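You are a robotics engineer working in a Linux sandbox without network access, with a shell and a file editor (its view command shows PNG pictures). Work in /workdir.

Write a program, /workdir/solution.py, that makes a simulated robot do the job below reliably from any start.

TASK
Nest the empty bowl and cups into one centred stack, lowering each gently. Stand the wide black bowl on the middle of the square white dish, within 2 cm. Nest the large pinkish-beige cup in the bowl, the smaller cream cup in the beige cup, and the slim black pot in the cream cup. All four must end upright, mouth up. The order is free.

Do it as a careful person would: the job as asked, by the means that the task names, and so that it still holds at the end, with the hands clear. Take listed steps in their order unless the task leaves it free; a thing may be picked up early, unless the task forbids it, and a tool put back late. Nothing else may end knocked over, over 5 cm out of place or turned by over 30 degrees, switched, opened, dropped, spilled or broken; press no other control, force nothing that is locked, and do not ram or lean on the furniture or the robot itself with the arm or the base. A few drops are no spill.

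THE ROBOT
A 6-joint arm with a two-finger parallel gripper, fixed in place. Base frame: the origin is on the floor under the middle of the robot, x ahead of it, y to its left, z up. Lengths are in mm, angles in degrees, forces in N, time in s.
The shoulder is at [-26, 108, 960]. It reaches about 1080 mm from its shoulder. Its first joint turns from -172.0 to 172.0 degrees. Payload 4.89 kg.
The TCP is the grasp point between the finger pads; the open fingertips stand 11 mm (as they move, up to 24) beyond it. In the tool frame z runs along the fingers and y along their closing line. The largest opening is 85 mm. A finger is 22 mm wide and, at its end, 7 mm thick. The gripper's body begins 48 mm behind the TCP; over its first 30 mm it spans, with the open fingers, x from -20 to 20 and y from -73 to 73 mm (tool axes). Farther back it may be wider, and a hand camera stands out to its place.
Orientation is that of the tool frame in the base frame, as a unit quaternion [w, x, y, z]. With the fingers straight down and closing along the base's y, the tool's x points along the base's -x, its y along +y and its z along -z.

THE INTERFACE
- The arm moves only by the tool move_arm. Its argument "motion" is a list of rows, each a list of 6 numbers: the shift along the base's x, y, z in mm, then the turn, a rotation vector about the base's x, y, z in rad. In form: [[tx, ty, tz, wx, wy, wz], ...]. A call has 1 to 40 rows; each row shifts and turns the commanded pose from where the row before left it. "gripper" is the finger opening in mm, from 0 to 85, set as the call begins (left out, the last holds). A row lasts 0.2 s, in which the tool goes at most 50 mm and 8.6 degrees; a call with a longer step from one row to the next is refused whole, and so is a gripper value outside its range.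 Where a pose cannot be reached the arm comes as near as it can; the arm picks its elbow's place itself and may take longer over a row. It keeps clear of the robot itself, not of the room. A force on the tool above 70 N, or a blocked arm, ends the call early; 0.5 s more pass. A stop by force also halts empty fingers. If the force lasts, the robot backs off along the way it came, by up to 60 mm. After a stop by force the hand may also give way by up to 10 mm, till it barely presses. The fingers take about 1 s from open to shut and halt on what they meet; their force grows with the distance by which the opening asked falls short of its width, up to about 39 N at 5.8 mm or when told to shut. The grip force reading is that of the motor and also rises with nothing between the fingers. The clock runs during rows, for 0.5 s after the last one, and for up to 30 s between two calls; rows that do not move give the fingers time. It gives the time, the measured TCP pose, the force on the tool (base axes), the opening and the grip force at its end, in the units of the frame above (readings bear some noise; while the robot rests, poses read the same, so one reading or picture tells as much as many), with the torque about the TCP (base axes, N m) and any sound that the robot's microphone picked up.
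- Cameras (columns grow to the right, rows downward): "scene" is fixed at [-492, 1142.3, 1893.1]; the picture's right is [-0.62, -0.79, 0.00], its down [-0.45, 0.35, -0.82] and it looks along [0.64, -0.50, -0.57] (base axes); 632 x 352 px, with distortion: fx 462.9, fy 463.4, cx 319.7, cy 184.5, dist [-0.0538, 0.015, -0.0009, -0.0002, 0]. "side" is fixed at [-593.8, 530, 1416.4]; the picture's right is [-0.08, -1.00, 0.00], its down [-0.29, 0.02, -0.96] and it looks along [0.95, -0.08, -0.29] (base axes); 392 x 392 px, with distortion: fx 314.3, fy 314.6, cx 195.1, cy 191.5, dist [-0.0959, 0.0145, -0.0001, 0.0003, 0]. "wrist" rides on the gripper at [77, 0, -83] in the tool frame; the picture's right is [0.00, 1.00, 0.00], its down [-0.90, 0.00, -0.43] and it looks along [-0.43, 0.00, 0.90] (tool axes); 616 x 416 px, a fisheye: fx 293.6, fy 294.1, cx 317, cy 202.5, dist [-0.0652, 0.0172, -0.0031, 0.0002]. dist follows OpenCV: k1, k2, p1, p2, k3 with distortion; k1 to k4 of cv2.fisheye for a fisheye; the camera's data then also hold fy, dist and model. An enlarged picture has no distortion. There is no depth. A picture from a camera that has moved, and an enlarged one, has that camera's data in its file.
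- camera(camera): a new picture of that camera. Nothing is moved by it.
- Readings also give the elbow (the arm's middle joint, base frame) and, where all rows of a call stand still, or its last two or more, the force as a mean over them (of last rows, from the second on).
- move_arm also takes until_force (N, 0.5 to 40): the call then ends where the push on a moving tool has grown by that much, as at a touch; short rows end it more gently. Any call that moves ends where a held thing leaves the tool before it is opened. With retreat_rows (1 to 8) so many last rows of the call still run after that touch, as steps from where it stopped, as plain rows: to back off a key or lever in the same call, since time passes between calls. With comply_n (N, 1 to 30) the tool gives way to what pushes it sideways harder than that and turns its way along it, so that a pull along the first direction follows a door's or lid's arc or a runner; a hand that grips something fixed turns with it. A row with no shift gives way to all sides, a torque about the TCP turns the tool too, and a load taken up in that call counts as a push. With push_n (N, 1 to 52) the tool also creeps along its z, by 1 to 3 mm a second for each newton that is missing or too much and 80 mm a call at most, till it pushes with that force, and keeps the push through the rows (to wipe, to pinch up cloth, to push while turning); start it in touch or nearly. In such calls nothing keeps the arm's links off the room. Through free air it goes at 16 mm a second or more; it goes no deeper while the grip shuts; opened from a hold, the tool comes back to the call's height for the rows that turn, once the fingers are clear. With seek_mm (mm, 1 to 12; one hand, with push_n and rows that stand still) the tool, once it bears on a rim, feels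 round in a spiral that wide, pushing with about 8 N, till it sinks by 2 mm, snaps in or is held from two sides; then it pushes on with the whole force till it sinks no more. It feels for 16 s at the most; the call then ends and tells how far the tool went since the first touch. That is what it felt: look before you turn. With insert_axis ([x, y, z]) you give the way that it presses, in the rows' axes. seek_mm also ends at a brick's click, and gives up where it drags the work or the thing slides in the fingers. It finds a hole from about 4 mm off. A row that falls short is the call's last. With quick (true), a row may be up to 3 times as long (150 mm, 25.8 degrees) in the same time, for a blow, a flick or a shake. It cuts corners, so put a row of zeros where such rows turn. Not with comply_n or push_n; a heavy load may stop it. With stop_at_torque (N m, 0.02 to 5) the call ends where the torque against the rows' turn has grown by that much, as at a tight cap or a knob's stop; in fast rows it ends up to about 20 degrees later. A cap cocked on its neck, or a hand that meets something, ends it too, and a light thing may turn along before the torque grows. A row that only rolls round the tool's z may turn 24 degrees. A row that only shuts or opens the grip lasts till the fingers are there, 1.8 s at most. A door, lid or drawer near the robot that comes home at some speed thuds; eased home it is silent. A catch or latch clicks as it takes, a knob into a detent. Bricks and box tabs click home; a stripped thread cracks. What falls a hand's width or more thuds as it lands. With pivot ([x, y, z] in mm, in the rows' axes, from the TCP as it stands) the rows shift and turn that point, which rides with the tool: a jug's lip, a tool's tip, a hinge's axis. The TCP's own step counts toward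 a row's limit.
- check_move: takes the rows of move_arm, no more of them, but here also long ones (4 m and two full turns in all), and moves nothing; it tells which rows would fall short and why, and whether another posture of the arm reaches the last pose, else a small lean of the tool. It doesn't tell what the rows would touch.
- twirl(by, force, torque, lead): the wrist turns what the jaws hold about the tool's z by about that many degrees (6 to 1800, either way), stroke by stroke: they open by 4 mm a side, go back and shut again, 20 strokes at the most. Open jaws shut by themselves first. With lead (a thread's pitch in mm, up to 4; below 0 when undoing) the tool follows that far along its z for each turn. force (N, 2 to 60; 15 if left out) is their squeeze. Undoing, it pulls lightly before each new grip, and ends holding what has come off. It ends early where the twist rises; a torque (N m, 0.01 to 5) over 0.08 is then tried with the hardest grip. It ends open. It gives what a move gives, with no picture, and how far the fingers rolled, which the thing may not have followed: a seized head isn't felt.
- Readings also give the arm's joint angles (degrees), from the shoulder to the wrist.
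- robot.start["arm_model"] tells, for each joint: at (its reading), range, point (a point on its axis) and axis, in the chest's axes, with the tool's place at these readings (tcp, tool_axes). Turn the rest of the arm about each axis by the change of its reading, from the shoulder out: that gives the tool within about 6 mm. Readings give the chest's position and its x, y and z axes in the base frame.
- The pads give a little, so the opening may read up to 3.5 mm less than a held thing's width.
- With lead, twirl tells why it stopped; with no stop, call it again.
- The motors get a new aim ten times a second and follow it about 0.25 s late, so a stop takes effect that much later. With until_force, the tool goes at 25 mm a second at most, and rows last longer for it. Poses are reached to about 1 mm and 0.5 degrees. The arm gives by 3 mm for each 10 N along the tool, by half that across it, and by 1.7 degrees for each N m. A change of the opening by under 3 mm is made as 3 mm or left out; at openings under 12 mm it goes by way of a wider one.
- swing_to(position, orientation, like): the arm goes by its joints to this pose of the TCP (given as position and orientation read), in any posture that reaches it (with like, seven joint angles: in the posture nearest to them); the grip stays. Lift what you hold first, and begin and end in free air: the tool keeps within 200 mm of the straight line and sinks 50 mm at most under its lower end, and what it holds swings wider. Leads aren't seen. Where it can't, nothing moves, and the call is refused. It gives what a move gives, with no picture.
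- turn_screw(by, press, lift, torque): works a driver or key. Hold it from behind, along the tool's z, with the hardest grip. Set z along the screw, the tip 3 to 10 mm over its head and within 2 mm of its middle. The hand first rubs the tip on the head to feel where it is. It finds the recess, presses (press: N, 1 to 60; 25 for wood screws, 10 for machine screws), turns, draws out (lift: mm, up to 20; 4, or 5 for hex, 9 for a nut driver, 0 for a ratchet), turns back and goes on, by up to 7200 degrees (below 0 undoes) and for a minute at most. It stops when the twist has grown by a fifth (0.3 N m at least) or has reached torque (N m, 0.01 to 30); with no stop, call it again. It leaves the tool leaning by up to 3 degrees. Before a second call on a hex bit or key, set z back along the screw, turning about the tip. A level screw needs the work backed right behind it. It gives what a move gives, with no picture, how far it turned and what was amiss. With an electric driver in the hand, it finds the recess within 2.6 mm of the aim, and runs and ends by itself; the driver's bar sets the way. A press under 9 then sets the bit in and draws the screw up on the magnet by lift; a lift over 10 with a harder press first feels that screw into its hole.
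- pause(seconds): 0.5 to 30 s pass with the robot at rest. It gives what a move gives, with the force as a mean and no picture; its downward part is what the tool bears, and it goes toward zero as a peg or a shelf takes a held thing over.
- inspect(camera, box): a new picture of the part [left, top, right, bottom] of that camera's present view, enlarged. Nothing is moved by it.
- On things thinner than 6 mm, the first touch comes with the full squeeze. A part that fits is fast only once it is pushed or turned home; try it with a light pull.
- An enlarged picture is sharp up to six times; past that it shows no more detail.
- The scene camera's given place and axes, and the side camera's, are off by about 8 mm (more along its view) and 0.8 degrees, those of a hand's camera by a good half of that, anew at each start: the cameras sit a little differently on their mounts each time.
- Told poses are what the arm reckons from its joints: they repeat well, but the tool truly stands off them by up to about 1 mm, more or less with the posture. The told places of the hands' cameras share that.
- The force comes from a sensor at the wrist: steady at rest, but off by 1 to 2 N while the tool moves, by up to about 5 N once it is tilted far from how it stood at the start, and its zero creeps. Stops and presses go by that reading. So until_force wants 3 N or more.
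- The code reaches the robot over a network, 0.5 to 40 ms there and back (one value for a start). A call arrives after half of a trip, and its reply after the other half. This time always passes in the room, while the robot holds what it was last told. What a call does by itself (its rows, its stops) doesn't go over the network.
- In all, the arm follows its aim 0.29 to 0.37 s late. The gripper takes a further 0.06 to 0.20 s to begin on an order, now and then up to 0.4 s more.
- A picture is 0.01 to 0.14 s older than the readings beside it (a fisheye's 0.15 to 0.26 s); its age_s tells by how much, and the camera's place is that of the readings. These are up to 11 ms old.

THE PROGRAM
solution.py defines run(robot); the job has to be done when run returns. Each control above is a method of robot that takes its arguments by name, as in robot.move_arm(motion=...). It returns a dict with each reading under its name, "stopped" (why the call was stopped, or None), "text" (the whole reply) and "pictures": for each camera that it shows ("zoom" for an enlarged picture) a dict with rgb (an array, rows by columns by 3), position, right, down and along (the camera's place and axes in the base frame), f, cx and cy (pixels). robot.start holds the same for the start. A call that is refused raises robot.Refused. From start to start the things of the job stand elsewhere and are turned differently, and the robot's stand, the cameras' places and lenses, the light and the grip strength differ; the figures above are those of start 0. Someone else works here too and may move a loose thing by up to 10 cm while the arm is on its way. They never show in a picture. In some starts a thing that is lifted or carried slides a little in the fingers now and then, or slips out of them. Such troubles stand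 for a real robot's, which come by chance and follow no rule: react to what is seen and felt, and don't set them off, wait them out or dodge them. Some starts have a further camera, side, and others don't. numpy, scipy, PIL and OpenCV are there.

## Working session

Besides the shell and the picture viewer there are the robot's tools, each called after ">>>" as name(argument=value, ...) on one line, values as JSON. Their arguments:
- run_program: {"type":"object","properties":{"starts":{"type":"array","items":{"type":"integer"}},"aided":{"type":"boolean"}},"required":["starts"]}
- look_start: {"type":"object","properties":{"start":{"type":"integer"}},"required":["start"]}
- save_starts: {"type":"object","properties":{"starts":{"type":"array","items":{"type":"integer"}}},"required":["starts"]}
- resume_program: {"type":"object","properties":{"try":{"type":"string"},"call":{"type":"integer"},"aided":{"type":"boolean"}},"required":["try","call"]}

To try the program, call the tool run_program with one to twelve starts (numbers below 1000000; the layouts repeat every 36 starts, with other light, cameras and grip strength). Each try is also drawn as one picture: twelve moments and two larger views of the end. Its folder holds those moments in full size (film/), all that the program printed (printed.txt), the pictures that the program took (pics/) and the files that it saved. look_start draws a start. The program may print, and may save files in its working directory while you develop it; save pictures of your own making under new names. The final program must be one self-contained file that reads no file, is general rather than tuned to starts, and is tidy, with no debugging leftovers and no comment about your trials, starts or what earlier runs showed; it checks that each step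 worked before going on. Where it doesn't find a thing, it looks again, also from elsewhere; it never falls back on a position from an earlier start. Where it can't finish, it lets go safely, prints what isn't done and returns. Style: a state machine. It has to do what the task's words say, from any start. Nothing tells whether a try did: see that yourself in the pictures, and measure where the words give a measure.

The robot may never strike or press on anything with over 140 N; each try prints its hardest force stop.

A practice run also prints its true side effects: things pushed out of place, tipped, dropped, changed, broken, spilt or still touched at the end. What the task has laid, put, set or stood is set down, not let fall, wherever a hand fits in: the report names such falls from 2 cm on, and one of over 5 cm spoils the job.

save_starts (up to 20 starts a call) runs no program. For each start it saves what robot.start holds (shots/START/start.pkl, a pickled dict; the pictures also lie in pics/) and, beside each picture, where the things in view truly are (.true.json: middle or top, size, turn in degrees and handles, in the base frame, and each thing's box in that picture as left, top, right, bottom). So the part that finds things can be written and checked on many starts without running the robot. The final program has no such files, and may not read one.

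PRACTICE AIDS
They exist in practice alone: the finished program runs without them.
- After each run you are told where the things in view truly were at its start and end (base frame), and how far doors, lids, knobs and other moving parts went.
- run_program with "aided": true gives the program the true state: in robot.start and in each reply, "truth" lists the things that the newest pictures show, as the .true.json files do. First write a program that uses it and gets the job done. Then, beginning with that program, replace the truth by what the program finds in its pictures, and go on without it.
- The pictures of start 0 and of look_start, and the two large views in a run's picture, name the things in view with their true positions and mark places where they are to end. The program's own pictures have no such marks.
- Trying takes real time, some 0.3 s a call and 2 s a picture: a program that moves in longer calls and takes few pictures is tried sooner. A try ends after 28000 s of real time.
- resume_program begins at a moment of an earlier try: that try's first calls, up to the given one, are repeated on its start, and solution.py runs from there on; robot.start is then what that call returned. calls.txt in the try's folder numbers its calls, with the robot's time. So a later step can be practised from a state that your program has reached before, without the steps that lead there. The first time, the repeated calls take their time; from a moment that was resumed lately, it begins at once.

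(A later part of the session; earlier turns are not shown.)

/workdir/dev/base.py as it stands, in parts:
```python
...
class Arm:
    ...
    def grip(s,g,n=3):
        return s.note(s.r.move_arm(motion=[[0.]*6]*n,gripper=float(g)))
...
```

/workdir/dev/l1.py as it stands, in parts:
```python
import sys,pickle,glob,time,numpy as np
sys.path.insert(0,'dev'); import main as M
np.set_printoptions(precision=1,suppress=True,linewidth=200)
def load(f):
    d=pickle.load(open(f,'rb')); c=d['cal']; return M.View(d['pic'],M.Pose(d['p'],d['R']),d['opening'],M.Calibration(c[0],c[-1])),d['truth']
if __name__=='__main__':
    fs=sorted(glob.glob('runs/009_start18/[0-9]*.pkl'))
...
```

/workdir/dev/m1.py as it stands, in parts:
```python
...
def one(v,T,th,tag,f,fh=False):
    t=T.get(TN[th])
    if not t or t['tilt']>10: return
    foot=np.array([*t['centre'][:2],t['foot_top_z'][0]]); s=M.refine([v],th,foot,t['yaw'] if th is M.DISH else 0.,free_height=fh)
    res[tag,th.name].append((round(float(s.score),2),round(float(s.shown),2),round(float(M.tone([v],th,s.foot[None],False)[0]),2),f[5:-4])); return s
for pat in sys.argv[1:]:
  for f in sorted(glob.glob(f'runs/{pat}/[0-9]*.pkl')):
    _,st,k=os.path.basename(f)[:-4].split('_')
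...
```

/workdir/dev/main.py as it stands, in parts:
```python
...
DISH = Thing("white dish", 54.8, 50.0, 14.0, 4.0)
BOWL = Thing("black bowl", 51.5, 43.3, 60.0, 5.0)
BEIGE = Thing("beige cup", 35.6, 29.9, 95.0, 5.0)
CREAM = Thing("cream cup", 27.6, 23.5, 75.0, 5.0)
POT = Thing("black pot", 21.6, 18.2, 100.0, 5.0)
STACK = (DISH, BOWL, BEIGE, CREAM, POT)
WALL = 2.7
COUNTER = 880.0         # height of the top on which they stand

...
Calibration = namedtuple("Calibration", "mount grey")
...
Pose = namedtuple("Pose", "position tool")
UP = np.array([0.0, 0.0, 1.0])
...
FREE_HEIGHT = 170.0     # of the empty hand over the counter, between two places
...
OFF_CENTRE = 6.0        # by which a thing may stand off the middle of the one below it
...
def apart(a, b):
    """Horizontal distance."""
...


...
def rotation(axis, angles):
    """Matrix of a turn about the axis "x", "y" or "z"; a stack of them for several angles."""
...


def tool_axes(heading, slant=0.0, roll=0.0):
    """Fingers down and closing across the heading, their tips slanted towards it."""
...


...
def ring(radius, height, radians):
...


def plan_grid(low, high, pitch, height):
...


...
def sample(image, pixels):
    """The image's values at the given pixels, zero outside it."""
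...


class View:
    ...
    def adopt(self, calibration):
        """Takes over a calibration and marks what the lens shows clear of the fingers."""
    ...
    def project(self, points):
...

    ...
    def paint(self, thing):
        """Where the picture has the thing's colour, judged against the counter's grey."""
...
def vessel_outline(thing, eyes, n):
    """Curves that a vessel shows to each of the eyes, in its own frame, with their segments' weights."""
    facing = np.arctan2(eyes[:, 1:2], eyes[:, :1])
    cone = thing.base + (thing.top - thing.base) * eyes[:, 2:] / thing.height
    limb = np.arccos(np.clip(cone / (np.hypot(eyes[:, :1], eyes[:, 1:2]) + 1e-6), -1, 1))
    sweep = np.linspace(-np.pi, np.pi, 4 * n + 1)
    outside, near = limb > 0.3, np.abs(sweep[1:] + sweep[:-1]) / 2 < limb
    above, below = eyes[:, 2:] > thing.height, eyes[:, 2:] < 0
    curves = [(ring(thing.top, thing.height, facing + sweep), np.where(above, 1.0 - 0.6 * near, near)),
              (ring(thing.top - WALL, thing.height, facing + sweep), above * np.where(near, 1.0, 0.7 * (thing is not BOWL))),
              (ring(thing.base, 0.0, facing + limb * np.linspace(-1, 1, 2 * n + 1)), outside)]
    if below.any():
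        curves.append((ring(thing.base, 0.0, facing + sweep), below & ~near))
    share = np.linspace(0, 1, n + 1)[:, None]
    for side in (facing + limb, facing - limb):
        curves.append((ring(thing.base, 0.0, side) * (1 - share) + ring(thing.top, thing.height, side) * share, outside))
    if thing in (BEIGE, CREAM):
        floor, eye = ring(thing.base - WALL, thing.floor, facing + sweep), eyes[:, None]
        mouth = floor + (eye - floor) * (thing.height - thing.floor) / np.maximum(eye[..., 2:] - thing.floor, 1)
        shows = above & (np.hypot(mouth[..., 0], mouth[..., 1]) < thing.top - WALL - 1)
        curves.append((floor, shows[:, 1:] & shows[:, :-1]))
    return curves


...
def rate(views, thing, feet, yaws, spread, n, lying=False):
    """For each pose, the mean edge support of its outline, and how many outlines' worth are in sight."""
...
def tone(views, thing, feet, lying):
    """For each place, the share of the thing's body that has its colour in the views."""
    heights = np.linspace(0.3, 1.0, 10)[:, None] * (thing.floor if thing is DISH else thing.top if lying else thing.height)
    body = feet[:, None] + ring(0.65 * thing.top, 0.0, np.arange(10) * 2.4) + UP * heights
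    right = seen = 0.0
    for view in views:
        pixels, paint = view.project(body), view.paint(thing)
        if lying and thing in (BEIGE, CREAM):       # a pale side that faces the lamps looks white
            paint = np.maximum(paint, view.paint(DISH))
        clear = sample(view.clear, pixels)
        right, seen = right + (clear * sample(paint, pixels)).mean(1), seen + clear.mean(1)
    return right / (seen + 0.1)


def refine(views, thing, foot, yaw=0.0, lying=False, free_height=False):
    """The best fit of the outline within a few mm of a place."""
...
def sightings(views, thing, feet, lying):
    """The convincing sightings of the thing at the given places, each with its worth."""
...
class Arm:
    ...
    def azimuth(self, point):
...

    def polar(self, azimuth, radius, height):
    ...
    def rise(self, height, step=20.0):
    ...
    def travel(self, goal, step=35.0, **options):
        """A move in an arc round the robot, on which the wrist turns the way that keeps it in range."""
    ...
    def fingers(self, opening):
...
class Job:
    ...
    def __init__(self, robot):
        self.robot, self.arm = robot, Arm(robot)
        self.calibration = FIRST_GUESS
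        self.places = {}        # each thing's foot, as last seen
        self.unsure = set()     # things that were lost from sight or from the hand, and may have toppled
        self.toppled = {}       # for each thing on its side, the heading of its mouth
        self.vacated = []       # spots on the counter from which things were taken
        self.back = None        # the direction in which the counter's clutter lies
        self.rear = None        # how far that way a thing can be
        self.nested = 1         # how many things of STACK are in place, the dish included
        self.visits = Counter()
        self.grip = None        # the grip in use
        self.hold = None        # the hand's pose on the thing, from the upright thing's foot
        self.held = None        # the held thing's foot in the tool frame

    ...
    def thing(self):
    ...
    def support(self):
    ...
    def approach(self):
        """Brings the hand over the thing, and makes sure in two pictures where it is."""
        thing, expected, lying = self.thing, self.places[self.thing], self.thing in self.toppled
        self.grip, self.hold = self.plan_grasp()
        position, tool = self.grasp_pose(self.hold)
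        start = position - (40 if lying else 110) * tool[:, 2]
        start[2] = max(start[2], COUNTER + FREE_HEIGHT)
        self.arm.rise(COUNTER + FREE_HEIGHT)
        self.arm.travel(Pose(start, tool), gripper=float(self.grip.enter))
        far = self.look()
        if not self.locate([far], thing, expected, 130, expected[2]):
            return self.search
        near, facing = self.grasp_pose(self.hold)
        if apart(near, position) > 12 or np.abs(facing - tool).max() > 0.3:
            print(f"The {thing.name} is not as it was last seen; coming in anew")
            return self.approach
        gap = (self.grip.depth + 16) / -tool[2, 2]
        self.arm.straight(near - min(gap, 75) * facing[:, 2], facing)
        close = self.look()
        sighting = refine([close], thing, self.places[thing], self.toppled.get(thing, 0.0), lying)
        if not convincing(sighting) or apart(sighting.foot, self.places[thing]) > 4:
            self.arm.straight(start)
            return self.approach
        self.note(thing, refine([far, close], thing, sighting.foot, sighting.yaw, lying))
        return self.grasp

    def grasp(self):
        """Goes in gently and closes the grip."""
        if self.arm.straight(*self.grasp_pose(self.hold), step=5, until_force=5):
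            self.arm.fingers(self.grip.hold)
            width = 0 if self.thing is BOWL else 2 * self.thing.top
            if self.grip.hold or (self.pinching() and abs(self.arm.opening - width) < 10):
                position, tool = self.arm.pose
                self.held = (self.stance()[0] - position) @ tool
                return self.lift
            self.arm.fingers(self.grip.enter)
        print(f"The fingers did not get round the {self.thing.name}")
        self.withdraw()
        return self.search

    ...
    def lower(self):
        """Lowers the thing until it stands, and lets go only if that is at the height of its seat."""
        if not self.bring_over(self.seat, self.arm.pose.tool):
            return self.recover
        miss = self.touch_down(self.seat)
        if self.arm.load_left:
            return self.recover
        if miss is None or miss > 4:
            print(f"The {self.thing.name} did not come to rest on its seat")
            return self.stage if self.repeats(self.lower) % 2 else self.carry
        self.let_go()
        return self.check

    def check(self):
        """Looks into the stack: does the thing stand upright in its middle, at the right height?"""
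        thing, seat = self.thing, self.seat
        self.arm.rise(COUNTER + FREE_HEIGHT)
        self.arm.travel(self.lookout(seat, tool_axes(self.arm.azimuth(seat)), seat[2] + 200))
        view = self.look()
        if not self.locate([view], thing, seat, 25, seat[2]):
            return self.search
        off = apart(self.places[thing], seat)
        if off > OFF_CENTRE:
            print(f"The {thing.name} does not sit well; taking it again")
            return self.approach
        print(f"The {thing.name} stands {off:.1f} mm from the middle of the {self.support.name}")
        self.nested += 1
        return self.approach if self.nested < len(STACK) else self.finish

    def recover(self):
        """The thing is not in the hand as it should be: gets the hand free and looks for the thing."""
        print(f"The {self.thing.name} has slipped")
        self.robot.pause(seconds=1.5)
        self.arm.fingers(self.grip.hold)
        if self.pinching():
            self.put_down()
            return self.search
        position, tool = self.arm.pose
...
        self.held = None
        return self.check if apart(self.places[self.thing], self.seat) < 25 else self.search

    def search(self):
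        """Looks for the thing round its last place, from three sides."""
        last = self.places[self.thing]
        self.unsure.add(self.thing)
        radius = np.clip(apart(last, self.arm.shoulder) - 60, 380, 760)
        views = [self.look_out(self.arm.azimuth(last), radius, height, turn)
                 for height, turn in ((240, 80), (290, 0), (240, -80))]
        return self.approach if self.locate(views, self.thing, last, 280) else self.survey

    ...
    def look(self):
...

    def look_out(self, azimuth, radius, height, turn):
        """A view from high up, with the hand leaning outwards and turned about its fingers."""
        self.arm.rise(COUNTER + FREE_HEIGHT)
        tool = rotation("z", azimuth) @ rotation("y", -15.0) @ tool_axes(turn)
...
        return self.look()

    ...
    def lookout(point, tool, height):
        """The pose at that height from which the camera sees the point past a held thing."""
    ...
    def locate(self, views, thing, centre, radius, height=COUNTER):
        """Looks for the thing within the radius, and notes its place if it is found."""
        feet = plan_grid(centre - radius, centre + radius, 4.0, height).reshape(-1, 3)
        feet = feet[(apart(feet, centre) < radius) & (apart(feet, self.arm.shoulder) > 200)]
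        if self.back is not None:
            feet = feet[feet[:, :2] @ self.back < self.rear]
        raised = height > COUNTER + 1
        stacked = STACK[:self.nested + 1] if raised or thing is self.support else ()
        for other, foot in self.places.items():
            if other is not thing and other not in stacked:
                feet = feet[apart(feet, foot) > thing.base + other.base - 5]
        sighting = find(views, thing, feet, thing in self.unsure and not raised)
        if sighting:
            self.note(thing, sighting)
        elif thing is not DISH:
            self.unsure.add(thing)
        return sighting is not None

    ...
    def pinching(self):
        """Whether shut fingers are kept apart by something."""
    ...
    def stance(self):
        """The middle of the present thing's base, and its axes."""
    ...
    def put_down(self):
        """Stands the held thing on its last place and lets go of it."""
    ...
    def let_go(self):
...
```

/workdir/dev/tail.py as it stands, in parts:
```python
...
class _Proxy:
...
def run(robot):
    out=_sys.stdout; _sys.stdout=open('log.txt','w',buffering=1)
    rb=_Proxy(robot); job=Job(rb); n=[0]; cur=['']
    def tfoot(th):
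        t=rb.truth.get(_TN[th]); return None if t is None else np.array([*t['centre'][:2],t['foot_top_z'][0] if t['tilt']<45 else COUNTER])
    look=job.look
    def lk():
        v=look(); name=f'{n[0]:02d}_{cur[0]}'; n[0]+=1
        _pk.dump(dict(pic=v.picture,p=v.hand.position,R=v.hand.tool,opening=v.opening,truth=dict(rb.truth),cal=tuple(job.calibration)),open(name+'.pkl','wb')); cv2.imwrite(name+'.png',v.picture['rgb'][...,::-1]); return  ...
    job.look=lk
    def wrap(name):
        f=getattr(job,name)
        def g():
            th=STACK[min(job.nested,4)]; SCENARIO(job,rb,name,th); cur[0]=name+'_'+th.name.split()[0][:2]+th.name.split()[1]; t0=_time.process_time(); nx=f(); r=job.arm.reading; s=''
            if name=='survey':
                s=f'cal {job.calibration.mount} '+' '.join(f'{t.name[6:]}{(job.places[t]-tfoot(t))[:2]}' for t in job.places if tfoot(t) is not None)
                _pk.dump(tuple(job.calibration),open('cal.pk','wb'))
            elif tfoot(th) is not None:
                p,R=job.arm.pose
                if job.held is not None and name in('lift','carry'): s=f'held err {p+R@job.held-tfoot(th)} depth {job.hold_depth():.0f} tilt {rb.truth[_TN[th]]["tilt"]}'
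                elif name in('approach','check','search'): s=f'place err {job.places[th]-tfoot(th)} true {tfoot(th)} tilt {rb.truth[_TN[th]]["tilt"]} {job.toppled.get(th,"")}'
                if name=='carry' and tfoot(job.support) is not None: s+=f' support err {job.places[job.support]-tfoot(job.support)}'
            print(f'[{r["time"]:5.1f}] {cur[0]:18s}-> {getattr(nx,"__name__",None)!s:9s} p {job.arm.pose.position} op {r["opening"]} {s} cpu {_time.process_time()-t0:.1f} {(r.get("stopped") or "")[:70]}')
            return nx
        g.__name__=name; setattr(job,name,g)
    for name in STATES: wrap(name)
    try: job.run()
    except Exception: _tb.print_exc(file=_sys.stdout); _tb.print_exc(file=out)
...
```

```bash
cd /workdir && cat > dev/m2.py <<'E'
from l1 import *
import os
from multiprocessing import Pool
TN={M.DISH:'pill dish',M.BOWL:'tint bowl',M.BEIGE:'brush cup',M.CREAM:'dosing cup',M.POT:'brush pot'}
M.MIN_SCORE=0.1
def job(d):
    fs=sorted(glob.glob(d+'/[0-9]*survey_blbowl.pkl'))[:7]; cal=M.Calibration(*pickle.load(open(d+'/cal.pk','rb')))
    vs=[load(f) for f in fs]; views=[v for v,_ in vs]; T=vs[-1][1]
    for v in views: v.adopt(cal)
    P={t:np.array([*T[n]['centre'][:2],880.]) for t,n in TN.items()}; out=d[5:]+f' grey {cal.grey.mean():.0f}'
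    c=np.array([60,0,880.]); feet=M.plan_grid(c-1120,c+1120,4.0,880.).reshape(-1,3); feet=feet[(M.apart(feet,c)<1120)&(M.apart(feet,c)>200)]
    for th in (M.BEIGE,M.CREAM,M.BOWL,M.POT):
        F=feet
        for o,p in P.items():
            if o is not th: F=F[M.apart(F,p)>th.base+o.base-5]
        near=M.apart(F,P[th])<th.top
        tr=max(M.sightings(views,th,F[near],False),key=lambda e:e[0],default=None); fa=max(M.sightings(views,th,F[~near],False),key=lambda e:e[0],default=None)
        out+=f' | {th.name[:8]} '+(f'{tr[1].score:.2f}/{tr[0]/tr[1].score:.1f}/{tr[1].shown:.1f}' if tr else 'NONE')+' vs '+(f'{fa[1].score:.2f}' if fa else '-')
    return out
if __name__=='__main__':
    ds=[d for p in sys.argv[1:] for d in sorted(glob.glob('runs/'+p))]
    with Pool(2) as p:
        for o in p.imap(job,ds): print(o,flush=True)
E
OMP_NUM_THREADS=1 python3 dev/m2.py '009*' '012*'; python3 dev/mont.py 3 300 runs/012_start43/23_approach_blpot.png runs/009_start14/32_approach_blpot.png runs/012_start49/33_check_blpot.png
```

```text
009_start0 grey 157 | beige cu 0.46/1.0/1.9 vs - | cream cu 0.44/1.0/4.3 vs - | black bo 0.46/0.9/3.0 vs 0.23 | black po 0.31/1.0/2.0 vs -
009_start1 grey 146 | beige cu 0.42/0.9/3.8 vs - | cream cu 0.41/0.9/2.4 vs - | black bo 0.43/1.0/2.7 vs 0.23 | black po 0.47/0.9/3.0 vs -
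009_start12 grey 154 | beige cu 0.49/0.9/2.0 vs 0.11 | cream cu 0.49/0.9/2.6 vs 0.20 | black bo 0.56/1.0/2.8 vs 0.20 | black po 0.50/0.9/1.4 vs 0.25
009_start14 grey 127 | beige cu 0.42/0.9/2.9 vs - | cream cu 0.38/0.9/4.1 vs 0.20 | black bo 0.37/0.9/2.7 vs 0.20 | black po 0.35/0.9/1.4 vs 0.21
009_start18 grey 135 | beige cu 0.44/0.9/2.8 vs - | cream cu 0.41/0.7/1.3 vs 0.21 | black bo 0.42/0.9/2.7 vs 0.25 | black po 0.42/0.9/2.6 vs 0.25
009_start24 grey 160 | beige cu 0.47/0.9/1.7 vs - | cream cu 0.45/0.9/3.9 vs - | black bo 0.52/1.0/2.4 vs 0.23 | black po 0.47/1.0/3.0 vs 0.24
012_start38 grey 137 | beige cu 0.38/0.9/3.5 vs - | cream cu 0.47/0.9/3.7 vs - | black bo 0.52/1.0/2.5 vs 0.23 | black po 0.48/0.9/3.0 vs 0.19
012_start39 grey 149 | beige cu 0.37/0.8/3.4 vs - | cream cu 0.47/1.0/4.3 vs 0.23 | black bo 0.53/1.0/2.7 vs 0.24 | black po 0.52/1.0/3.0 vs 0.29
012_start40 grey 150 | beige cu 0.46/0.9/2.1 vs - | cream cu 0.47/1.0/3.3 vs 0.23 | black bo 0.52/1.0/2.0 vs - | black po 0.35/1.0/2.0 vs 0.23
012_start42 grey 138 | beige cu 0.43/1.0/2.6 vs - | cream cu 0.48/1.0/4.4 vs 0.21 | black bo 0.51/1.0/2.4 vs 0.22 | black po 0.50/0.9/3.0 vs 0.24
012_start43 grey 133 | beige cu 0.39/1.0/3.9 vs - | cream cu 0.37/0.9/4.5 vs 0.19 | black bo 0.48/1.0/3.0 vs - | black po 0.47/0.9/2.1 vs 0.24
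012_start44 grey 135 | beige cu 0.46/1.0/3.3 vs 0.14 | cream cu 0.45/1.0/4.0 vs 0.20 | black bo 0.50/1.0/2.2 vs 0.22 | black po 0.54/0.9/1.6 vs 0.19
012_start45 grey 153 | beige cu 0.52/0.9/3.0 vs - | cream cu 0.49/1.0/4.1 vs 0.20 | black bo 0.53/1.0/2.4 vs 0.21 | black po 0.33/1.0/1.9 vs 0.22
012_start46 grey 147 | beige cu 0.51/1.0/4.2 vs - | cream cu 0.42/0.9/3.9 vs 0.20 | black bo 0.53/1.0/2.5 vs - | black po 0.39/1.0/2.6 vs 0.23
012_start47 grey 142 | beige cu 0.39/0.9/3.5 vs - | cream cu 0.42/1.0/4.7 vs 0.22 | black bo 0.50/0.9/2.0 vs - | black po 0.50/0.9/2.7 vs 0.21
012_start49 grey 130 | beige cu 0.38/0.9/2.5 vs - | cream cu 0.40/1.0/2.0 vs 0.20 | black bo 0.43/1.0/2.4 vs - | black po 0.39/0.9/3.0 vs 0.21
012_start51 grey 144 | beige cu 0.48/0.9/2.6 vs - | cream cu 0.47/1.0/2.0 vs - | black bo 0.44/1.0/3.0 vs - | black po 0.38/0.9/3.0 vs 0.25
012_start52 grey 154 | beige cu 0.46/1.0/2.5 vs - | cream cu 0.51/1.0/2.1 vs 0.22 | black bo 0.51/1.0/2.0 vs - | black po 0.47/0.9/3.0 vs 0.25
```

View /workdir/m.png

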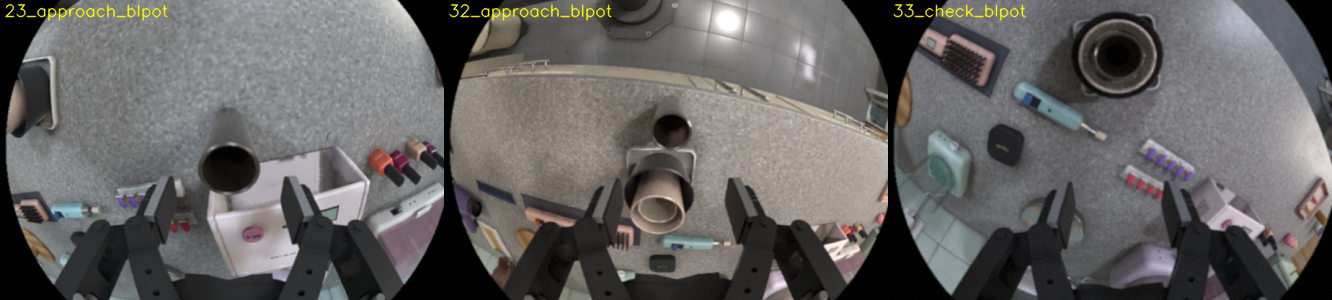

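```bash
cd /workdir && cat > dev/m3.py <<'E'
from l1 import *
from collections import defaultdict
import os
TN={M.DISH:'pill dish',M.BOWL:'tint bowl',M.BEIGE:'brush cup',M.CREAM:'dosing cup',M.POT:'brush pot'}
K={'blbowl':M.BOWL,'becup':M.BEIGE,'crcup':M.CREAM,'blpot':M.POT}
def foot(T,th): t=T[TN[th]]; return np.array([*t['centre'][:2],t['foot_top_z'][0]])
M.MIN_SCORE=0.05
res=defaultdict(list); orig=M.vessel_outline
def parts(v,th,f):
    o=[]
    for k in range(5):
        M.vessel_outline=lambda *a:[orig(*a)[k]] if k!=3 else orig(*a)[3:5]
        if k<4:
            sc,sh=M.rate([v],th,f[None],0.,0.5,16); o.append(sc[0]*(sh[0]+.15)/(sh[0]+1e-6))
    M.vessel_outline=orig; return o
for pat in ('009*','012*'):
  for f in sorted(glob.glob(f'runs/{pat}/[0-9]*.pkl')):
    _,st,k=os.path.basename(f)[:-4].split('_'); th=K[k]
    if st=='check':
        v,T=load(f); p=foot(T,th)
        s=M.refine([v],th,p); res['true',th.name].append((s.score,M.tone([v],th,s.foot[None],False)[0]))
        if th is M.POT: res['parts check'].append(parts(v,th,s.foot))
        else:
            nx=M.STACK[M.STACK.index(th)+1]; p=p+5*M.UP; F=M.plan_grid(p-25,p+25,4.,p[2]).reshape(-1,3)
            b=max(M.sightings([v],nx,F,False),key=lambda e:e[0],default=None); res['empty',nx.name].append((b[1].score,b[0]/b[1].score) if b else (0,0))
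            if nx is M.POT and b: res['parts empty'].append(parts(v,nx,b[1].foot))
    if st=='approach' and th is M.POT:
        v,T=load(f); s=M.refine([v],th,foot(T,th)); res['parts approach'].append(parts(v,th,s.foot))
        o=[]
        for lo in (.3,.6,.8):
            body=s.foot+M.ring(.65*th.top,0.,np.arange(10)*2.4)+M.UP*np.linspace(lo,1,10)[:,None]*100; o.append(M.sample(v.paint(th),v.project(body)).mean())
        res['tone lo'].append(o)
np.set_printoptions(precision=2)
for k,r in res.items(): r=np.array(r,float); print(k,len(r),'min',r.min(0),'med',np.median(r,0),'max',r.max(0))
E
python3 dev/m3.py
```

```text
('true', 'black bowl') 18 min [0.36 0.91] med [0.44 0.91] max [0.48 0.91]
('empty', 'beige cup') 18 min [0. 0.] med [0. 0.] max [0. 0.]
('true', 'beige cup') 18 min [0.53 0.81] med [0.59 0.91] max [0.62 0.91]
('empty', 'cream cup') 18 min [0. 0.] med [0. 0.] max [0. 0.]
('true', 'cream cup') 17 min [0.38 0.91] med [0.44 0.91] max [0.52 0.91]
('empty', 'black pot') 17 min [0.27 0.87] med [0.32 0.91] max [0.4  0.91]
parts empty 17 min [0.38 0.16  nan  nan] med [0.45 0.24  nan  nan] max [0.57 0.29  nan  nan]
parts approach 62 min [0.24 0.4  0.14 0.14] med [0.46 0.53 0.35 0.22] max [0.54 0.61 0.62 0.54]
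tone lo 62 min [0.5  0.72 0.8 ] med [0.86 0.98 1.  ] max [1. 1. 1.]
('true', 'black pot') 17 min [0.27 0.91] med [0.36 0.91] max [0.41 0.91]
parts check 17 min [0.22 0.46  nan  nan] med [0.37 0.52  nan  nan] max [0.43 0.61  nan  nan]/workdir/dev/main.py:344: RuntimeWarning: invalid value encountered in divide
  total, shown = total + support / whole, shown + seen / whole
```

```bash
cd /workdir && cp dev/main.py dev/main_v2.py && python3 - <<'E'
s=open('dev/main.py').read()
def rep(a,b,n=1):
    global s
    assert s.count(a)==n,(a,s.count(a))
    s=s.replace(a,b)
rep('''    curves = [(ring(thing.top, thing.height, facing + sweep), np.where(above, 1.0 - 0.6 * near, near)),
              (ring(thing.top - WALL, thing.height, facing + sweep), above * np.where(near, 1.0, 0.7 * (thing is not BOWL))),
''','''    lip = np.where(near, *{BOWL: (1.0, 0.0), POT: (2.0, 1.4)}.get(thing, (1.0, 0.7)))
    curves = [(ring(thing.top, thing.height, facing + sweep), np.where(above, 1.0 - 0.6 * near, near)),
              (ring(thing.top - WALL, thing.height, facing + sweep), above * lip),
''')
rep('np.linspace(0.3, 1.0, 10)','np.linspace(0.5, 1.0, 10)')
open('dev/main.py','w').write(s)
E
python3 dev/m1.py '009*' '012*' | grep -e pot | cut -c1-120; python3 dev/m3.py 2>/dev/null | grep pot;  OMP_NUM_THREADS=1 python3 dev/m2.py '009*' '012*' | cut -d'|' -f3- | sed -e 's/black//g' -e 's/cream cu//'
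```

```text
('approach', 'black pot') 62 score 0.31 0.39 012_start49/29_approach_blpot shown 1.0 tone 0.63 012_start46/22_approach_b
('carry', 'black pot') 17 score 0.29 0.35 012_start49/32_carry_blpot shown 0.73 tone 0.72 012_start46/29_carry_blpot
('check', 'black pot') 17 score 0.31 0.39 012_start49/33_check_blpot shown 1.0 tone 0.91 009_start0/30_check_blpot
('lift', 'black pot') 31 score 0.29 0.33 012_start44/28_lift_blpot shown 0.65 tone 0.73 012_start40/24_lift_blpot
('stage', 'black pot') 14 score 0.29 0.36 012_start51/25_stage_blpot shown 0.61 tone 0.91 009_start0/25_stage_blpot
('support', 'cream cup') 17 score 0.39 0.45 009_start14/35_carry_blpot shown 1.0 tone 0.91 009_start0/29_carry_blpot
('empty', 'black pot') 17 min [0.24 0.7 ] med [0.28 0.91] max [0.37 0.91]
('true', 'black pot') 17 min [0.31 0.91] med [0.39 0.91] max [0.44 0.91]
  0.44/1.0/4.3 vs 0.20 |  bo 0.46/1.0/3.0 vs 0.23 |  po 0.30/1.0/1.9 vs 0.22
  0.41/0.9/2.4 vs - |  bo 0.43/1.0/2.7 vs 0.23 |  po 0.47/1.0/3.0 vs -
  0.49/0.9/2.6 vs 0.20 |  bo 0.56/1.0/2.8 vs 0.20 |  po 0.49/0.9/1.4 vs 0.23
  0.38/1.0/4.1 vs 0.20 |  bo 0.37/1.0/2.7 vs 0.20 |  po 0.35/0.9/1.3 vs 0.24
  0.41/0.7/1.3 vs 0.21 |  bo 0.42/0.9/2.7 vs 0.25 |  po 0.41/0.9/2.5 vs -
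  0.45/0.9/3.9 vs - |  bo 0.52/1.0/2.4 vs 0.23 |  po 0.45/1.0/3.0 vs -
  0.47/0.9/3.7 vs - |  bo 0.52/1.0/2.5 vs 0.23 |  po 0.47/1.0/3.0 vs 0.20
  0.47/1.0/4.3 vs 0.23 |  bo 0.53/1.0/2.7 vs 0.24 |  po 0.52/1.0/3.0 vs 0.26
  0.47/1.0/3.3 vs 0.23 |  bo 0.52/1.0/2.0 vs - |  po 0.34/1.0/2.0 vs 0.21
  0.48/1.0/4.4 vs 0.20 |  bo 0.51/1.0/2.4 vs 0.22 |  po 0.50/1.0/3.0 vs 0.24
  0.37/0.9/4.5 vs 0.19 |  bo 0.48/1.0/3.0 vs - |  po 0.48/1.0/2.1 vs 0.24
  0.45/1.0/4.0 vs 0.20 |  bo 0.50/1.0/2.2 vs 0.22 |  po 0.53/0.9/1.5 vs 0.20
  0.49/0.9/4.1 vs 0.20 |  bo 0.53/1.0/2.4 vs 0.21 |  po 0.32/1.0/1.8 vs 0.23
  0.42/0.9/3.9 vs 0.19 |  bo 0.53/1.0/2.5 vs - |  po 0.38/1.0/2.7 vs 0.21
  0.42/1.0/4.7 vs 0.22 |  bo 0.50/0.9/2.0 vs - |  po 0.50/1.0/2.8 vs 0.25
  0.40/1.0/2.0 vs 0.20 |  bo 0.43/1.0/2.4 vs - |  po 0.37/1.0/3.0 vs 0.20
  0.47/1.0/2.0 vs - |  bo 0.44/1.0/3.0 vs - |  po 0.38/1.0/3.0 vs 0.25
  0.51/1.0/2.1 vs 0.22 |  bo 0.51/1.0/2.0 vs - |  po 0.46/1.0/3.0 vs 0.23
```

```bash
cd /workdir && python3 - <<'E'
s=open('dev/main.py').read()
def rep(a,b,n=1):
    global s
    assert s.count(a)==n,(a,s.count(a))
    s=s.replace(a,b)
def between(a,b,new):
    global s
    i=s.index(a); j=s.index(b,i)
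    s=s[:i]+new+s[j:]
rep('''STACK = (DISH, BOWL, BEIGE, CREAM, POT)
''','''STACK = (DISH, BOWL, BEIGE, CREAM, POT)
TALL = (BEIGE, CREAM, POT)      # these can come to lie on their side
''')
rep('''        self.visits = Counter()
''','''        self.seated = set()     # things that were felt to stand on their seat
        self.visits = Counter()
''')
rep('''                self.held = (self.stance()[0] - position) @ tool
''','''                self.held = (self.stance()[0] - position) @ tool
                self.seated.discard(self.thing)
''')
rep('''        self.let_go()
        return self.check
''','''        self.let_go()
        self.seated.add(self.thing)
        return self.check
''')
between('    def check(self):','    def search(self):','''    def check(self):
        """Looks into the stack from two sides: does the thing stand upright in its middle?"""
        thing, seat, tool = self.thing, self.seat, tool_axes(self.arm.azimuth(self.seat))
        self.arm.rise(COUNTER + FREE_HEIGHT)
        views = [self.look_from(self.lookout(seat + side * tool[:, 1], tool, seat[2] + 200)) for side in (-30, 30)]
        if not self.locate(views, thing, seat, 25, seat[2]):
            return self.search
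        off = apart(self.places[thing], seat)
        if off > OFF_CENTRE or thing not in self.seated:
            print(f"The {thing.name} may not sit well; seating it anew")
            return self.approach
        print(f"The {thing.name} stands {off:.1f} mm from the middle of the {self.support.name}")
        self.nested += 1
        return self.approach if self.nested < len(STACK) else self.finish

    def recover(self):
        """The thing is not in the hand as it should be: gets the hand free and looks for the thing."""
        print(f"The {self.thing.name} has slipped")
        self.robot.pause(seconds=1.5)
        self.arm.fingers(0)
        if self.pinching():
            self.put_down()
            return self.approach
        position, tool = self.arm.pose
        self.places[self.thing] = np.r_[(position + tool @ self.held)[:2], COUNTER]
        self.held = None
        return self.check if apart(self.places[self.thing], self.seat) < 110 else self.search

''')
rep('''    def look_out(self, azimuth''','''    def look_from(self, pose, **options):
        """Goes to the pose with an empty hand, and looks."""
        self.arm.rise(COUNTER + FREE_HEIGHT)
        self.arm.travel(pose, **options)
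        return self.look()

    def look_out(self, azimuth''')
rep('''        self.arm.rise(COUNTER + FREE_HEIGHT)
        tool = rotation("z", azimuth) @ rotation("y", -15.0) @ tool_axes(turn)
        self.arm.travel(Pose(self.arm.polar(azimuth, radius, COUNTER + height), tool))
        return self.look()
''','''        tool = rotation("z", azimuth) @ rotation("y", -15.0) @ tool_axes(turn)
        return self.look_from(Pose(self.arm.polar(azimuth, radius, COUNTER + height), tool))
''')
rep('''        self.arm.rise(COUNTER + FREE_HEIGHT)
        self.arm.travel(Pose(start, tool), gripper=float(self.grip.enter))
        far = self.look()
''','''        far = self.look_from(Pose(start, tool), gripper=float(self.grip.enter))
''')
rep('''        self.arm.rise(COUNTER + FREE_HEIGHT)
        views = [self.look_from''','''        views = [self.look_from''')
rep('''thing in self.unsure and not raised)''','''thing in self.unsure and thing in TALL and not raised)''')
rep('''        elif thing is not DISH:
            self.unsure.add(thing)''','''        else:
            self.unsure.add(thing)''')
open('dev/main.py','w').write(s)
t=open('dev/tail.py').read()
t=t.replace("""                if name=='carry' and tfoot""","""                if name=='check' and th is CREAM and nx.__name__=='approach':
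                    p=tfoot(th)+5*UP; F=plan_grid(p-25,p+25,4.,p[2]).reshape(-1,3); b=[s_.score for _,s_ in sightings(seen[-2:],POT,F,False)]; s+=f' FALSEPOT {b}'
                if name=='check': s+=f' score {refine(seen[-2:],th,tfoot(th)).score:.2f}'
                if name=='carry' and tfoot""")
t=t.replace("v=look(); name","v=look(); seen.append(v); del seen[:-3]; name").replace("cur=['']","cur=['']; seen=[]")
open('dev/tail.py','w').write(t)
E
cat dev/main.py dev/tail.py > solution.py; python3 -c "import solution"; wc -l dev/main.py
```

```text
952 dev/main.py
```

>>> run_program(starts=[1,5,14,18,24], aided=true)

```text
start 1: the program ran to its end; ended at 308 s after 140 calls; force stops 0; side effects: none; picture: runs/015_start1/film.png
truly, at the start (base frame, mm): tint bowl middle [427.0, 646.0, 910.0], turned -93.0 degrees; pill dish middle [581.0, 425.0, 887.0], turned 93.0 degrees; brush cup middle [433.0, 163.0, 928.0], turned -126.0 degrees; tint bowl top [427.0, 646.0, 885.0], turned -93.0 degrees; dosing cup middle [413.0, 258.0, 918.0], turned 81.0 degrees; brush cup top [433.0, 163.0, 885.0], turned -126.0 degrees; brush pot middle [619.0, 750.0, 930.0], turned 2.0 degrees; dosing cup top [413.0, 258.0, 885.0], turned 81.0 degrees
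truly, at the end (base frame, mm): tint bowl middle [581.0, 426.0, 914.0], turned -105.0 degrees; pill dish middle [581.0, 425.0, 887.0], turned 93.0 degrees; brush cup middle [582.0, 426.0, 937.0], turned -111.0 degrees; tint bowl top [581.0, 426.0, 889.0], turned -105.0 degrees; dosing cup middle [582.0, 426.0, 932.0], turned 84.0 degrees; brush cup top [582.0, 426.0, 894.0], turned -111.0 degrees; brush pot middle [582.0, 426.0, 949.0], turned -33.0 degrees; dosing cup top [582.0, 426.0, 899.0], turned 84.0 degrees; nail lamp start button middle [693.0, 615.0, 968.0], slid to -0.0 (shut 0.0, open 3.0); press-on nail holder middle [678.0, 480.0, 894.0], turned -90.0 degrees; press-on nail holder middle [733.0, 480.0, 894.0], turned -90.0 degrees; nail lamp middle [723.0, 660.0, 922.0], turned -90.0 degrees; felt bit middle [698.0, 362.0, 893.0], turned to -0.0 degrees (shut 0.0, open 360.0); make-up mirror head middle [928.0, 380.0, 1090.0], turned to 0.0 degrees (shut 0.0, open 30.0); nail buffer middle [698.0, 273.0, 893.0], turned -90.0 degrees; nail buffer switch middle [698.0, 244.0, 911.0], slid to 0.0 (shut 0.0, open 13.0)
truly, parts that move: nail lamp start button slides from 0 (shut) to 3 (open) mm: -0 at the start, -0 to -0 on the way, -0 at the end; felt bit turns from 0 (shut) to 360 (open) degrees: -0 at the start, -0 to -0 on the way, -0 at the end; nail buffer switch slides from 0 (shut) to 13 (open) mm: 0 at the start, 0 to 0 on the way, 0 at the end; powder compact lid turns from 0 (shut) to 125 (open) degrees: -0 at the start, -0 to -0 on the way, -0 at the end; make-up mirror head turns from 0 (shut) to 30 (open) degrees: 0 at the start, 0 to 0 on the way, 0 at the end; brush washer start button slides from 0 (shut) to 3 (open) mm: -0 at the start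, -0 to -0 on the way, -0 at the end; scrub disc turns from 0 (shut) to 360 (open) degrees: -0 at the start, -0 to -0 on the way, -0 at the end; heated hair brush switch slides from 0 (shut) to 13 (open) mm: -0 at the start, -0 to -0 on the way, -0 at the end

start 5: the program ran to its end; ended at 274 s after 122 calls; force stops 0; side effects: none; picture: runs/015_start5/film.png
truly, at the start (base frame, mm): tint bowl middle [503.0, 516.0, 910.0], turned 165.0 degrees; pill dish middle [619.0, 306.0, 887.0], turned -108.0 degrees; brush cup middle [483.0, -33.0, 928.0], turned -144.0 degrees; tint bowl top [503.0, 516.0, 885.0], turned 165.0 degrees; dosing cup middle [465.0, 165.0, 918.0], turned 106.0 degrees; brush cup top [483.0, -33.0, 885.0], turned -144.0 degrees; brush pot middle [642.0, 771.0, 930.0], turned -131.0 degrees; dosing cup top [465.0, 165.0, 885.0], turned 106.0 degrees
truly, at the end (base frame, mm): tint bowl middle [618.0, 306.0, 914.0], turned 156.0 degrees; pill dish middle [619.0, 306.0, 887.0], turned -108.0 degrees; brush cup middle [620.0, 305.0, 937.0], turned -156.0 degrees; tint bowl top [618.0, 306.0, 889.0], turned 156.0 degrees; dosing cup middle [620.0, 305.0, 932.0], turned 106.0 degrees; brush cup top [620.0, 305.0, 894.0], turned -156.0 degrees; brush pot middle [621.0, 304.0, 949.0], turned -147.0 degrees; dosing cup top [620.0, 305.0, 899.0], turned 106.0 degrees; felt bit middle [748.0, 362.0, 893.0], turned to -0.0 degrees (shut 0.0, open 360.0); nail buffer switch middle [748.0, 244.0, 911.0], slid to 0.0 (shut 0.0, open 13.0); nail buffer middle [748.0, 273.0, 893.0], turned -90.0 degrees; press-on nail holder middle [728.0, 480.0, 894.0], turned -90.0 degrees; make-up mirror head middle [978.0, 380.0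, 1090.0], turned to 0.0 degrees (shut 0.0, open 30.0); press-on nail holder middle [783.0, 480.0, 894.0], turned -90.0 degrees; nail lamp start button middle [743.0, 615.0, 968.0], slid to -0.0 (shut 0.0, open 3.0); powder compact lid middle [853.0, 230.0, 895.0], turned to -0.0 degrees (shut 0.0, open 125.0)
truly, parts that move: safety outlet test button slides from 0 (shut) to 3 (open) mm: -0 at the start, -0 to -0 on the way, -0 at the end; safety outlet reset button slides from 0 (shut) to 3 (open) mm: -0 at the start, -0 to -0 on the way, -0 at the end; heated hair brush switch slides from 0 (shut) to 13 (open) mm: -0 at the start, -0 to -0 on the way, -0 at the end; nail buffer switch slides from 0 (shut) to 13 (open) mm: 0 at the start, 0 to 0 on the way, 0 at the end; powder compact lid turns from 0 (shut) to 125 (open) degrees: -0 at the start, -0 to -0 on the way, -0 at the end; brush washer start button slides from 0 (shut) to 3 (open) mm: -0 at the start, -0 to -0 on the way, -0 at the end; felt bit turns from 0 (shut) to 360 (open) degrees: -0 at the start, -0 to -0 on the way, -0 at the end; nail lamp start button slides from 0 (shut) to 3 (open) mm: -0 at the start, -0 to -0 on the way, -0 at the end

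start 14: the program ran to its end; ended at 440 s after 117 calls; force stops 0; side effects: wig stand was pushed out of place; brush cup was dropped, not set down; picture: runs/015_start14/film.png
truly, at the start (base frame, mm): tint bowl middle [483.0, 808.0, 910.0], turned 122.0 degrees; pill dish middle [488.0, 245.0, 887.0], turned -85.0 degrees; brush cup middle [372.0, 245.0, 928.0], turned -102.0 degrees; tint bowl top [483.0, 808.0, 885.0], turned 122.0 degrees; dosing cup middle [384.0, -28.0, 918.0], turned 32.0 degrees; brush cup top [372.0, 245.0, 885.0], turned -102.0 degrees; brush pot middle [361.0, 937.0, 930.0], turned 15.0 degrees; dosing cup top [384.0, -28.0, 885.0], turned 32.0 degrees
truly, at the end (base frame, mm): tint bowl middle [488.0, 246.0, 914.0], turned 76.0 degrees; pill dish middle [488.0, 245.0, 887.0], turned -85.0 degrees; brush cup middle [397.0, 198.0, 48.0], turned -82.0 degrees; tint bowl top [488.0, 246.0, 889.0], turned 76.0 degrees; dosing cup middle [384.0, -28.0, 918.0], turned 32.0 degrees; brush cup top [397.0, 198.0, 5.0], turned -82.0 degrees; brush pot middle [361.0, 937.0, 930.0], turned 15.0 degrees; dosing cup top [384.0, -28.0, 885.0], turned 32.0 degrees; press-on nail holder middle [628.0, 530.0, 894.0], turned -90.0 degrees; nail lamp start button middle [643.0, 665.0, 968.0], slid to -0.0 (shut 0.0, open 3.0); felt bit middle [648.0, 412.0, 893.0], turned to -0.0 degrees (shut 0.0, open 360.0)
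truly, parts that move: nail lamp start button slides from 0 (shut) to 3 (open) mm: -0 at the start, -0 to -0 on the way, -0 at the end; felt bit turns from 0 (shut) to 360 (open) degrees: -0 at the start, -0 to -0 on the way, -0 at the end; nail buffer switch slides from 0 (shut) to 13 (open) mm: 0 at the start, 0 to 0 on the way, 0 at the end; make-up mirror head turns from 0 (shut) to 30 (open) degrees: 0 at the start, 0 to 0 on the way, 0 at the end; powder compact lid turns from 0 (shut) to 125 (open) degrees: -0 at the start, -0 to -0 on the way, -0 at the end; brush washer start button slides from 0 (shut) to 3 (open) mm: -0 at the start, -0 to -0 on the way, -0 at the end; heated hair brush switch slides from 0 (shut) to 13 (open) mm: -0 at the start, -0 to -0 on the way, -0 at the end; scrub disc turns from 0 (shut) to 360 (open) degrees: -0 at the start, -0 to -0 on the way, -0 at the end

start 18: the program ran to its end; ended at 329 s after 133 calls; force stops 0; side effects: none; picture: runs/015_start18/film.png
truly, at the start (base frame, mm): tint bowl middle [943.0, 46.0, 910.0], turned -116.0 degrees; pill dish middle [703.0, 28.0, 887.0], turned 44.0 degrees; brush cup middle [528.0, -212.0, 928.0], turned 51.0 degrees; tint bowl top [943.0, 46.0, 885.0], turned -116.0 degrees; dosing cup middle [314.0, -492.0, 918.0], turned -49.0 degrees; brush cup top [528.0, -212.0, 885.0], turned 51.0 degrees; brush pot middle [1085.0, 155.0, 930.0], turned -71.0 degrees; dosing cup top [314.0, -492.0, 885.0], turned -49.0 degrees; heated hair brush switch middle [479.0, -579.0, 916.0], slid to -0.0 (shut 0.0, open 13.0); heated hair brush middle [543.0, -515.0, 901.0], turned -135.0 degrees
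truly, at the end (base frame, mm): tint bowl middle [703.0, 29.0, 914.0], turned -120.0 degrees; pill dish middle [703.0, 28.0, 887.0], turned 44.0 degrees; brush cup middle [703.0, 27.0, 937.0], turned 65.0 degrees; tint bowl top [703.0, 29.0, 889.0], turned -120.0 degrees; dosing cup middle [703.0, 27.0, 932.0], turned -30.0 degrees; brush cup top [703.0, 27.0, 894.0], turned 65.0 degrees; brush pot middle [703.0, 26.0, 949.0], turned -116.0 degrees; dosing cup top [703.0, 27.0, 899.0], turned -30.0 degrees; nail lamp start button middle [960.0, -90.0, 968.0], slid to -0.0 (shut 0.0, open 3.0); nail lamp middle [1013.0, -80.0, 922.0], turned -135.0 degrees; press-on nail holder middle [854.0, -175.0, 894.0], turned -135.0 degrees; nail polish cap middle [1104.0, 49.0, 936.0], turned -108.0 degrees; press-on nail holder middle [893.0, -214.0, 894.0], turned -135.0 degrees; nail polish bottle middle [1104.0, 49.0, 905.0], turned -108.0 degrees; nail polish cap middle [1144.0, 72.0, 936.0], turned -117.0 degrees; felt bit middle [785.0, -273.0, 893.0], turned to -0.0 degrees (shut 0.0, open 360.0)
truly, parts that move: heated hair brush switch slides from 0 (shut) to 13 (open) mm: -0 at the start, -0 to -0 on the way, -0 at the end; brush washer start button slides from 0 (shut) to 3 (open) mm: -0 at the start, -0 to -0 on the way, -0 at the end; nail buffer switch slides from 0 (shut) to 13 (open) mm: 0 at the start, 0 to 0 on the way, 0 at the end; felt bit turns from 0 (shut) to 360 (open) degrees: -0 at the start, -0 to -0 on the way, -0 at the end; powder compact lid turns from 0 (shut) to 125 (open) degrees: -0 at the start, -0 to -0 on the way, -0 at the end; nail lamp start button slides from 0 (shut) to 3 (open) mm: -0 at the start, -0 to -0 on the way, -0 at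 the end; top right vanity bench drawer slides from 0 (shut) to 615 (open) mm: 0 at the start, 0 to 0 on the way, 0 at the end; scrub disc turns from 0 (shut) to 360 (open) degrees: -0 at the start, -0 to -0 on the way, -0 at the end

start 24: the program ran to its end; ended at 343 s after 148 calls; force stops 0; side effects: none; picture: runs/015_start24/film.png
truly, at the start (base frame, mm): tint bowl middle [643.0, 648.0, 910.0], turned -92.0 degrees; pill dish middle [576.0, 322.0, 887.0], turned -138.0 degrees; brush cup middle [629.0, 66.0, 928.0], turned -98.0 degrees; dosing cup middle [504.0, 65.0, 918.0], turned -105.0 degrees; brush cup top [629.0, 66.0, 885.0], turned -98.0 degrees; brush pot middle [565.0, 851.0, 930.0], turned 111.0 degrees; dosing cup top [504.0, 65.0, 885.0], turned -105.0 degrees
truly, at the end (base frame, mm): tint bowl middle [576.0, 322.0, 914.0], turned -97.0 degrees; pill dish middle [576.0, 322.0, 887.0], turned -138.0 degrees; brush cup middle [580.0, 320.0, 937.0], turned 153.0 degrees; tint bowl top [576.0, 322.0, 889.0], turned -97.0 degrees; dosing cup middle [580.0, 320.0, 932.0], turned -112.0 degrees; brush cup top [580.0, 320.0, 894.0], turned 153.0 degrees; brush pot middle [581.0, 319.0, 949.0], turned 70.0 degrees; dosing cup top [580.0, 320.0, 899.0], turned -112.0 degrees; felt bit middle [748.0, 362.0, 893.0], turned to -0.0 degrees (shut 0.0, open 360.0); press-on nail holder middle [728.0, 480.0, 894.0], turned -90.0 degrees; nail buffer switch middle [748.0, 244.0, 911.0], slid to 0.0 (shut 0.0, open 13.0); nail buffer middle [748.0, 273.0, 893.0], turned -90.0 degrees; nail lamp start button middle [743.0, 615.0, 968.0], slid to -0.0 (shut 0.0, open 3.0); press-on nail holder middle [783.0, 480.0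, 894.0], turned -90.0 degrees; make-up mirror head middle [978.0, 380.0, 1090.0], turned to 0.0 degrees (shut 0.0, open 30.0); powder compact lid middle [853.0, 230.0, 895.0], turned to -0.0 degrees (shut 0.0, open 125.0)
truly, parts that move: nail lamp start button slides from 0 (shut) to 3 (open) mm: -0 at the start, -0 to -0 on the way, -0 at the end; felt bit turns from 0 (shut) to 360 (open) degrees: -0 at the start, -0 to -0 on the way, -0 at the end; nail buffer switch slides from 0 (shut) to 13 (open) mm: 0 at the start, 0 to 0 on the way, 0 at the end; powder compact lid turns from 0 (shut) to 125 (open) degrees: -0 at the start, -0 to -0 on the way, -0 at the end; heated hair brush switch slides from 0 (shut) to 13 (open) mm: -0 at the start, -0 to -0 on the way, -0 at the end; brush washer start button slides from 0 (shut) to 3 (open) mm: -0 at the start, -0 to -0 on the way, -0 at the end; safety outlet test button slides from 0 (shut) to 3 (open) mm: -0 at the start, -0 to -0 on the way, -0 at the end; safety outlet reset button slides from 0 (shut) to 3 (open) mm: -0 at the start, -0 to -0 on the way, -0 at the end
```

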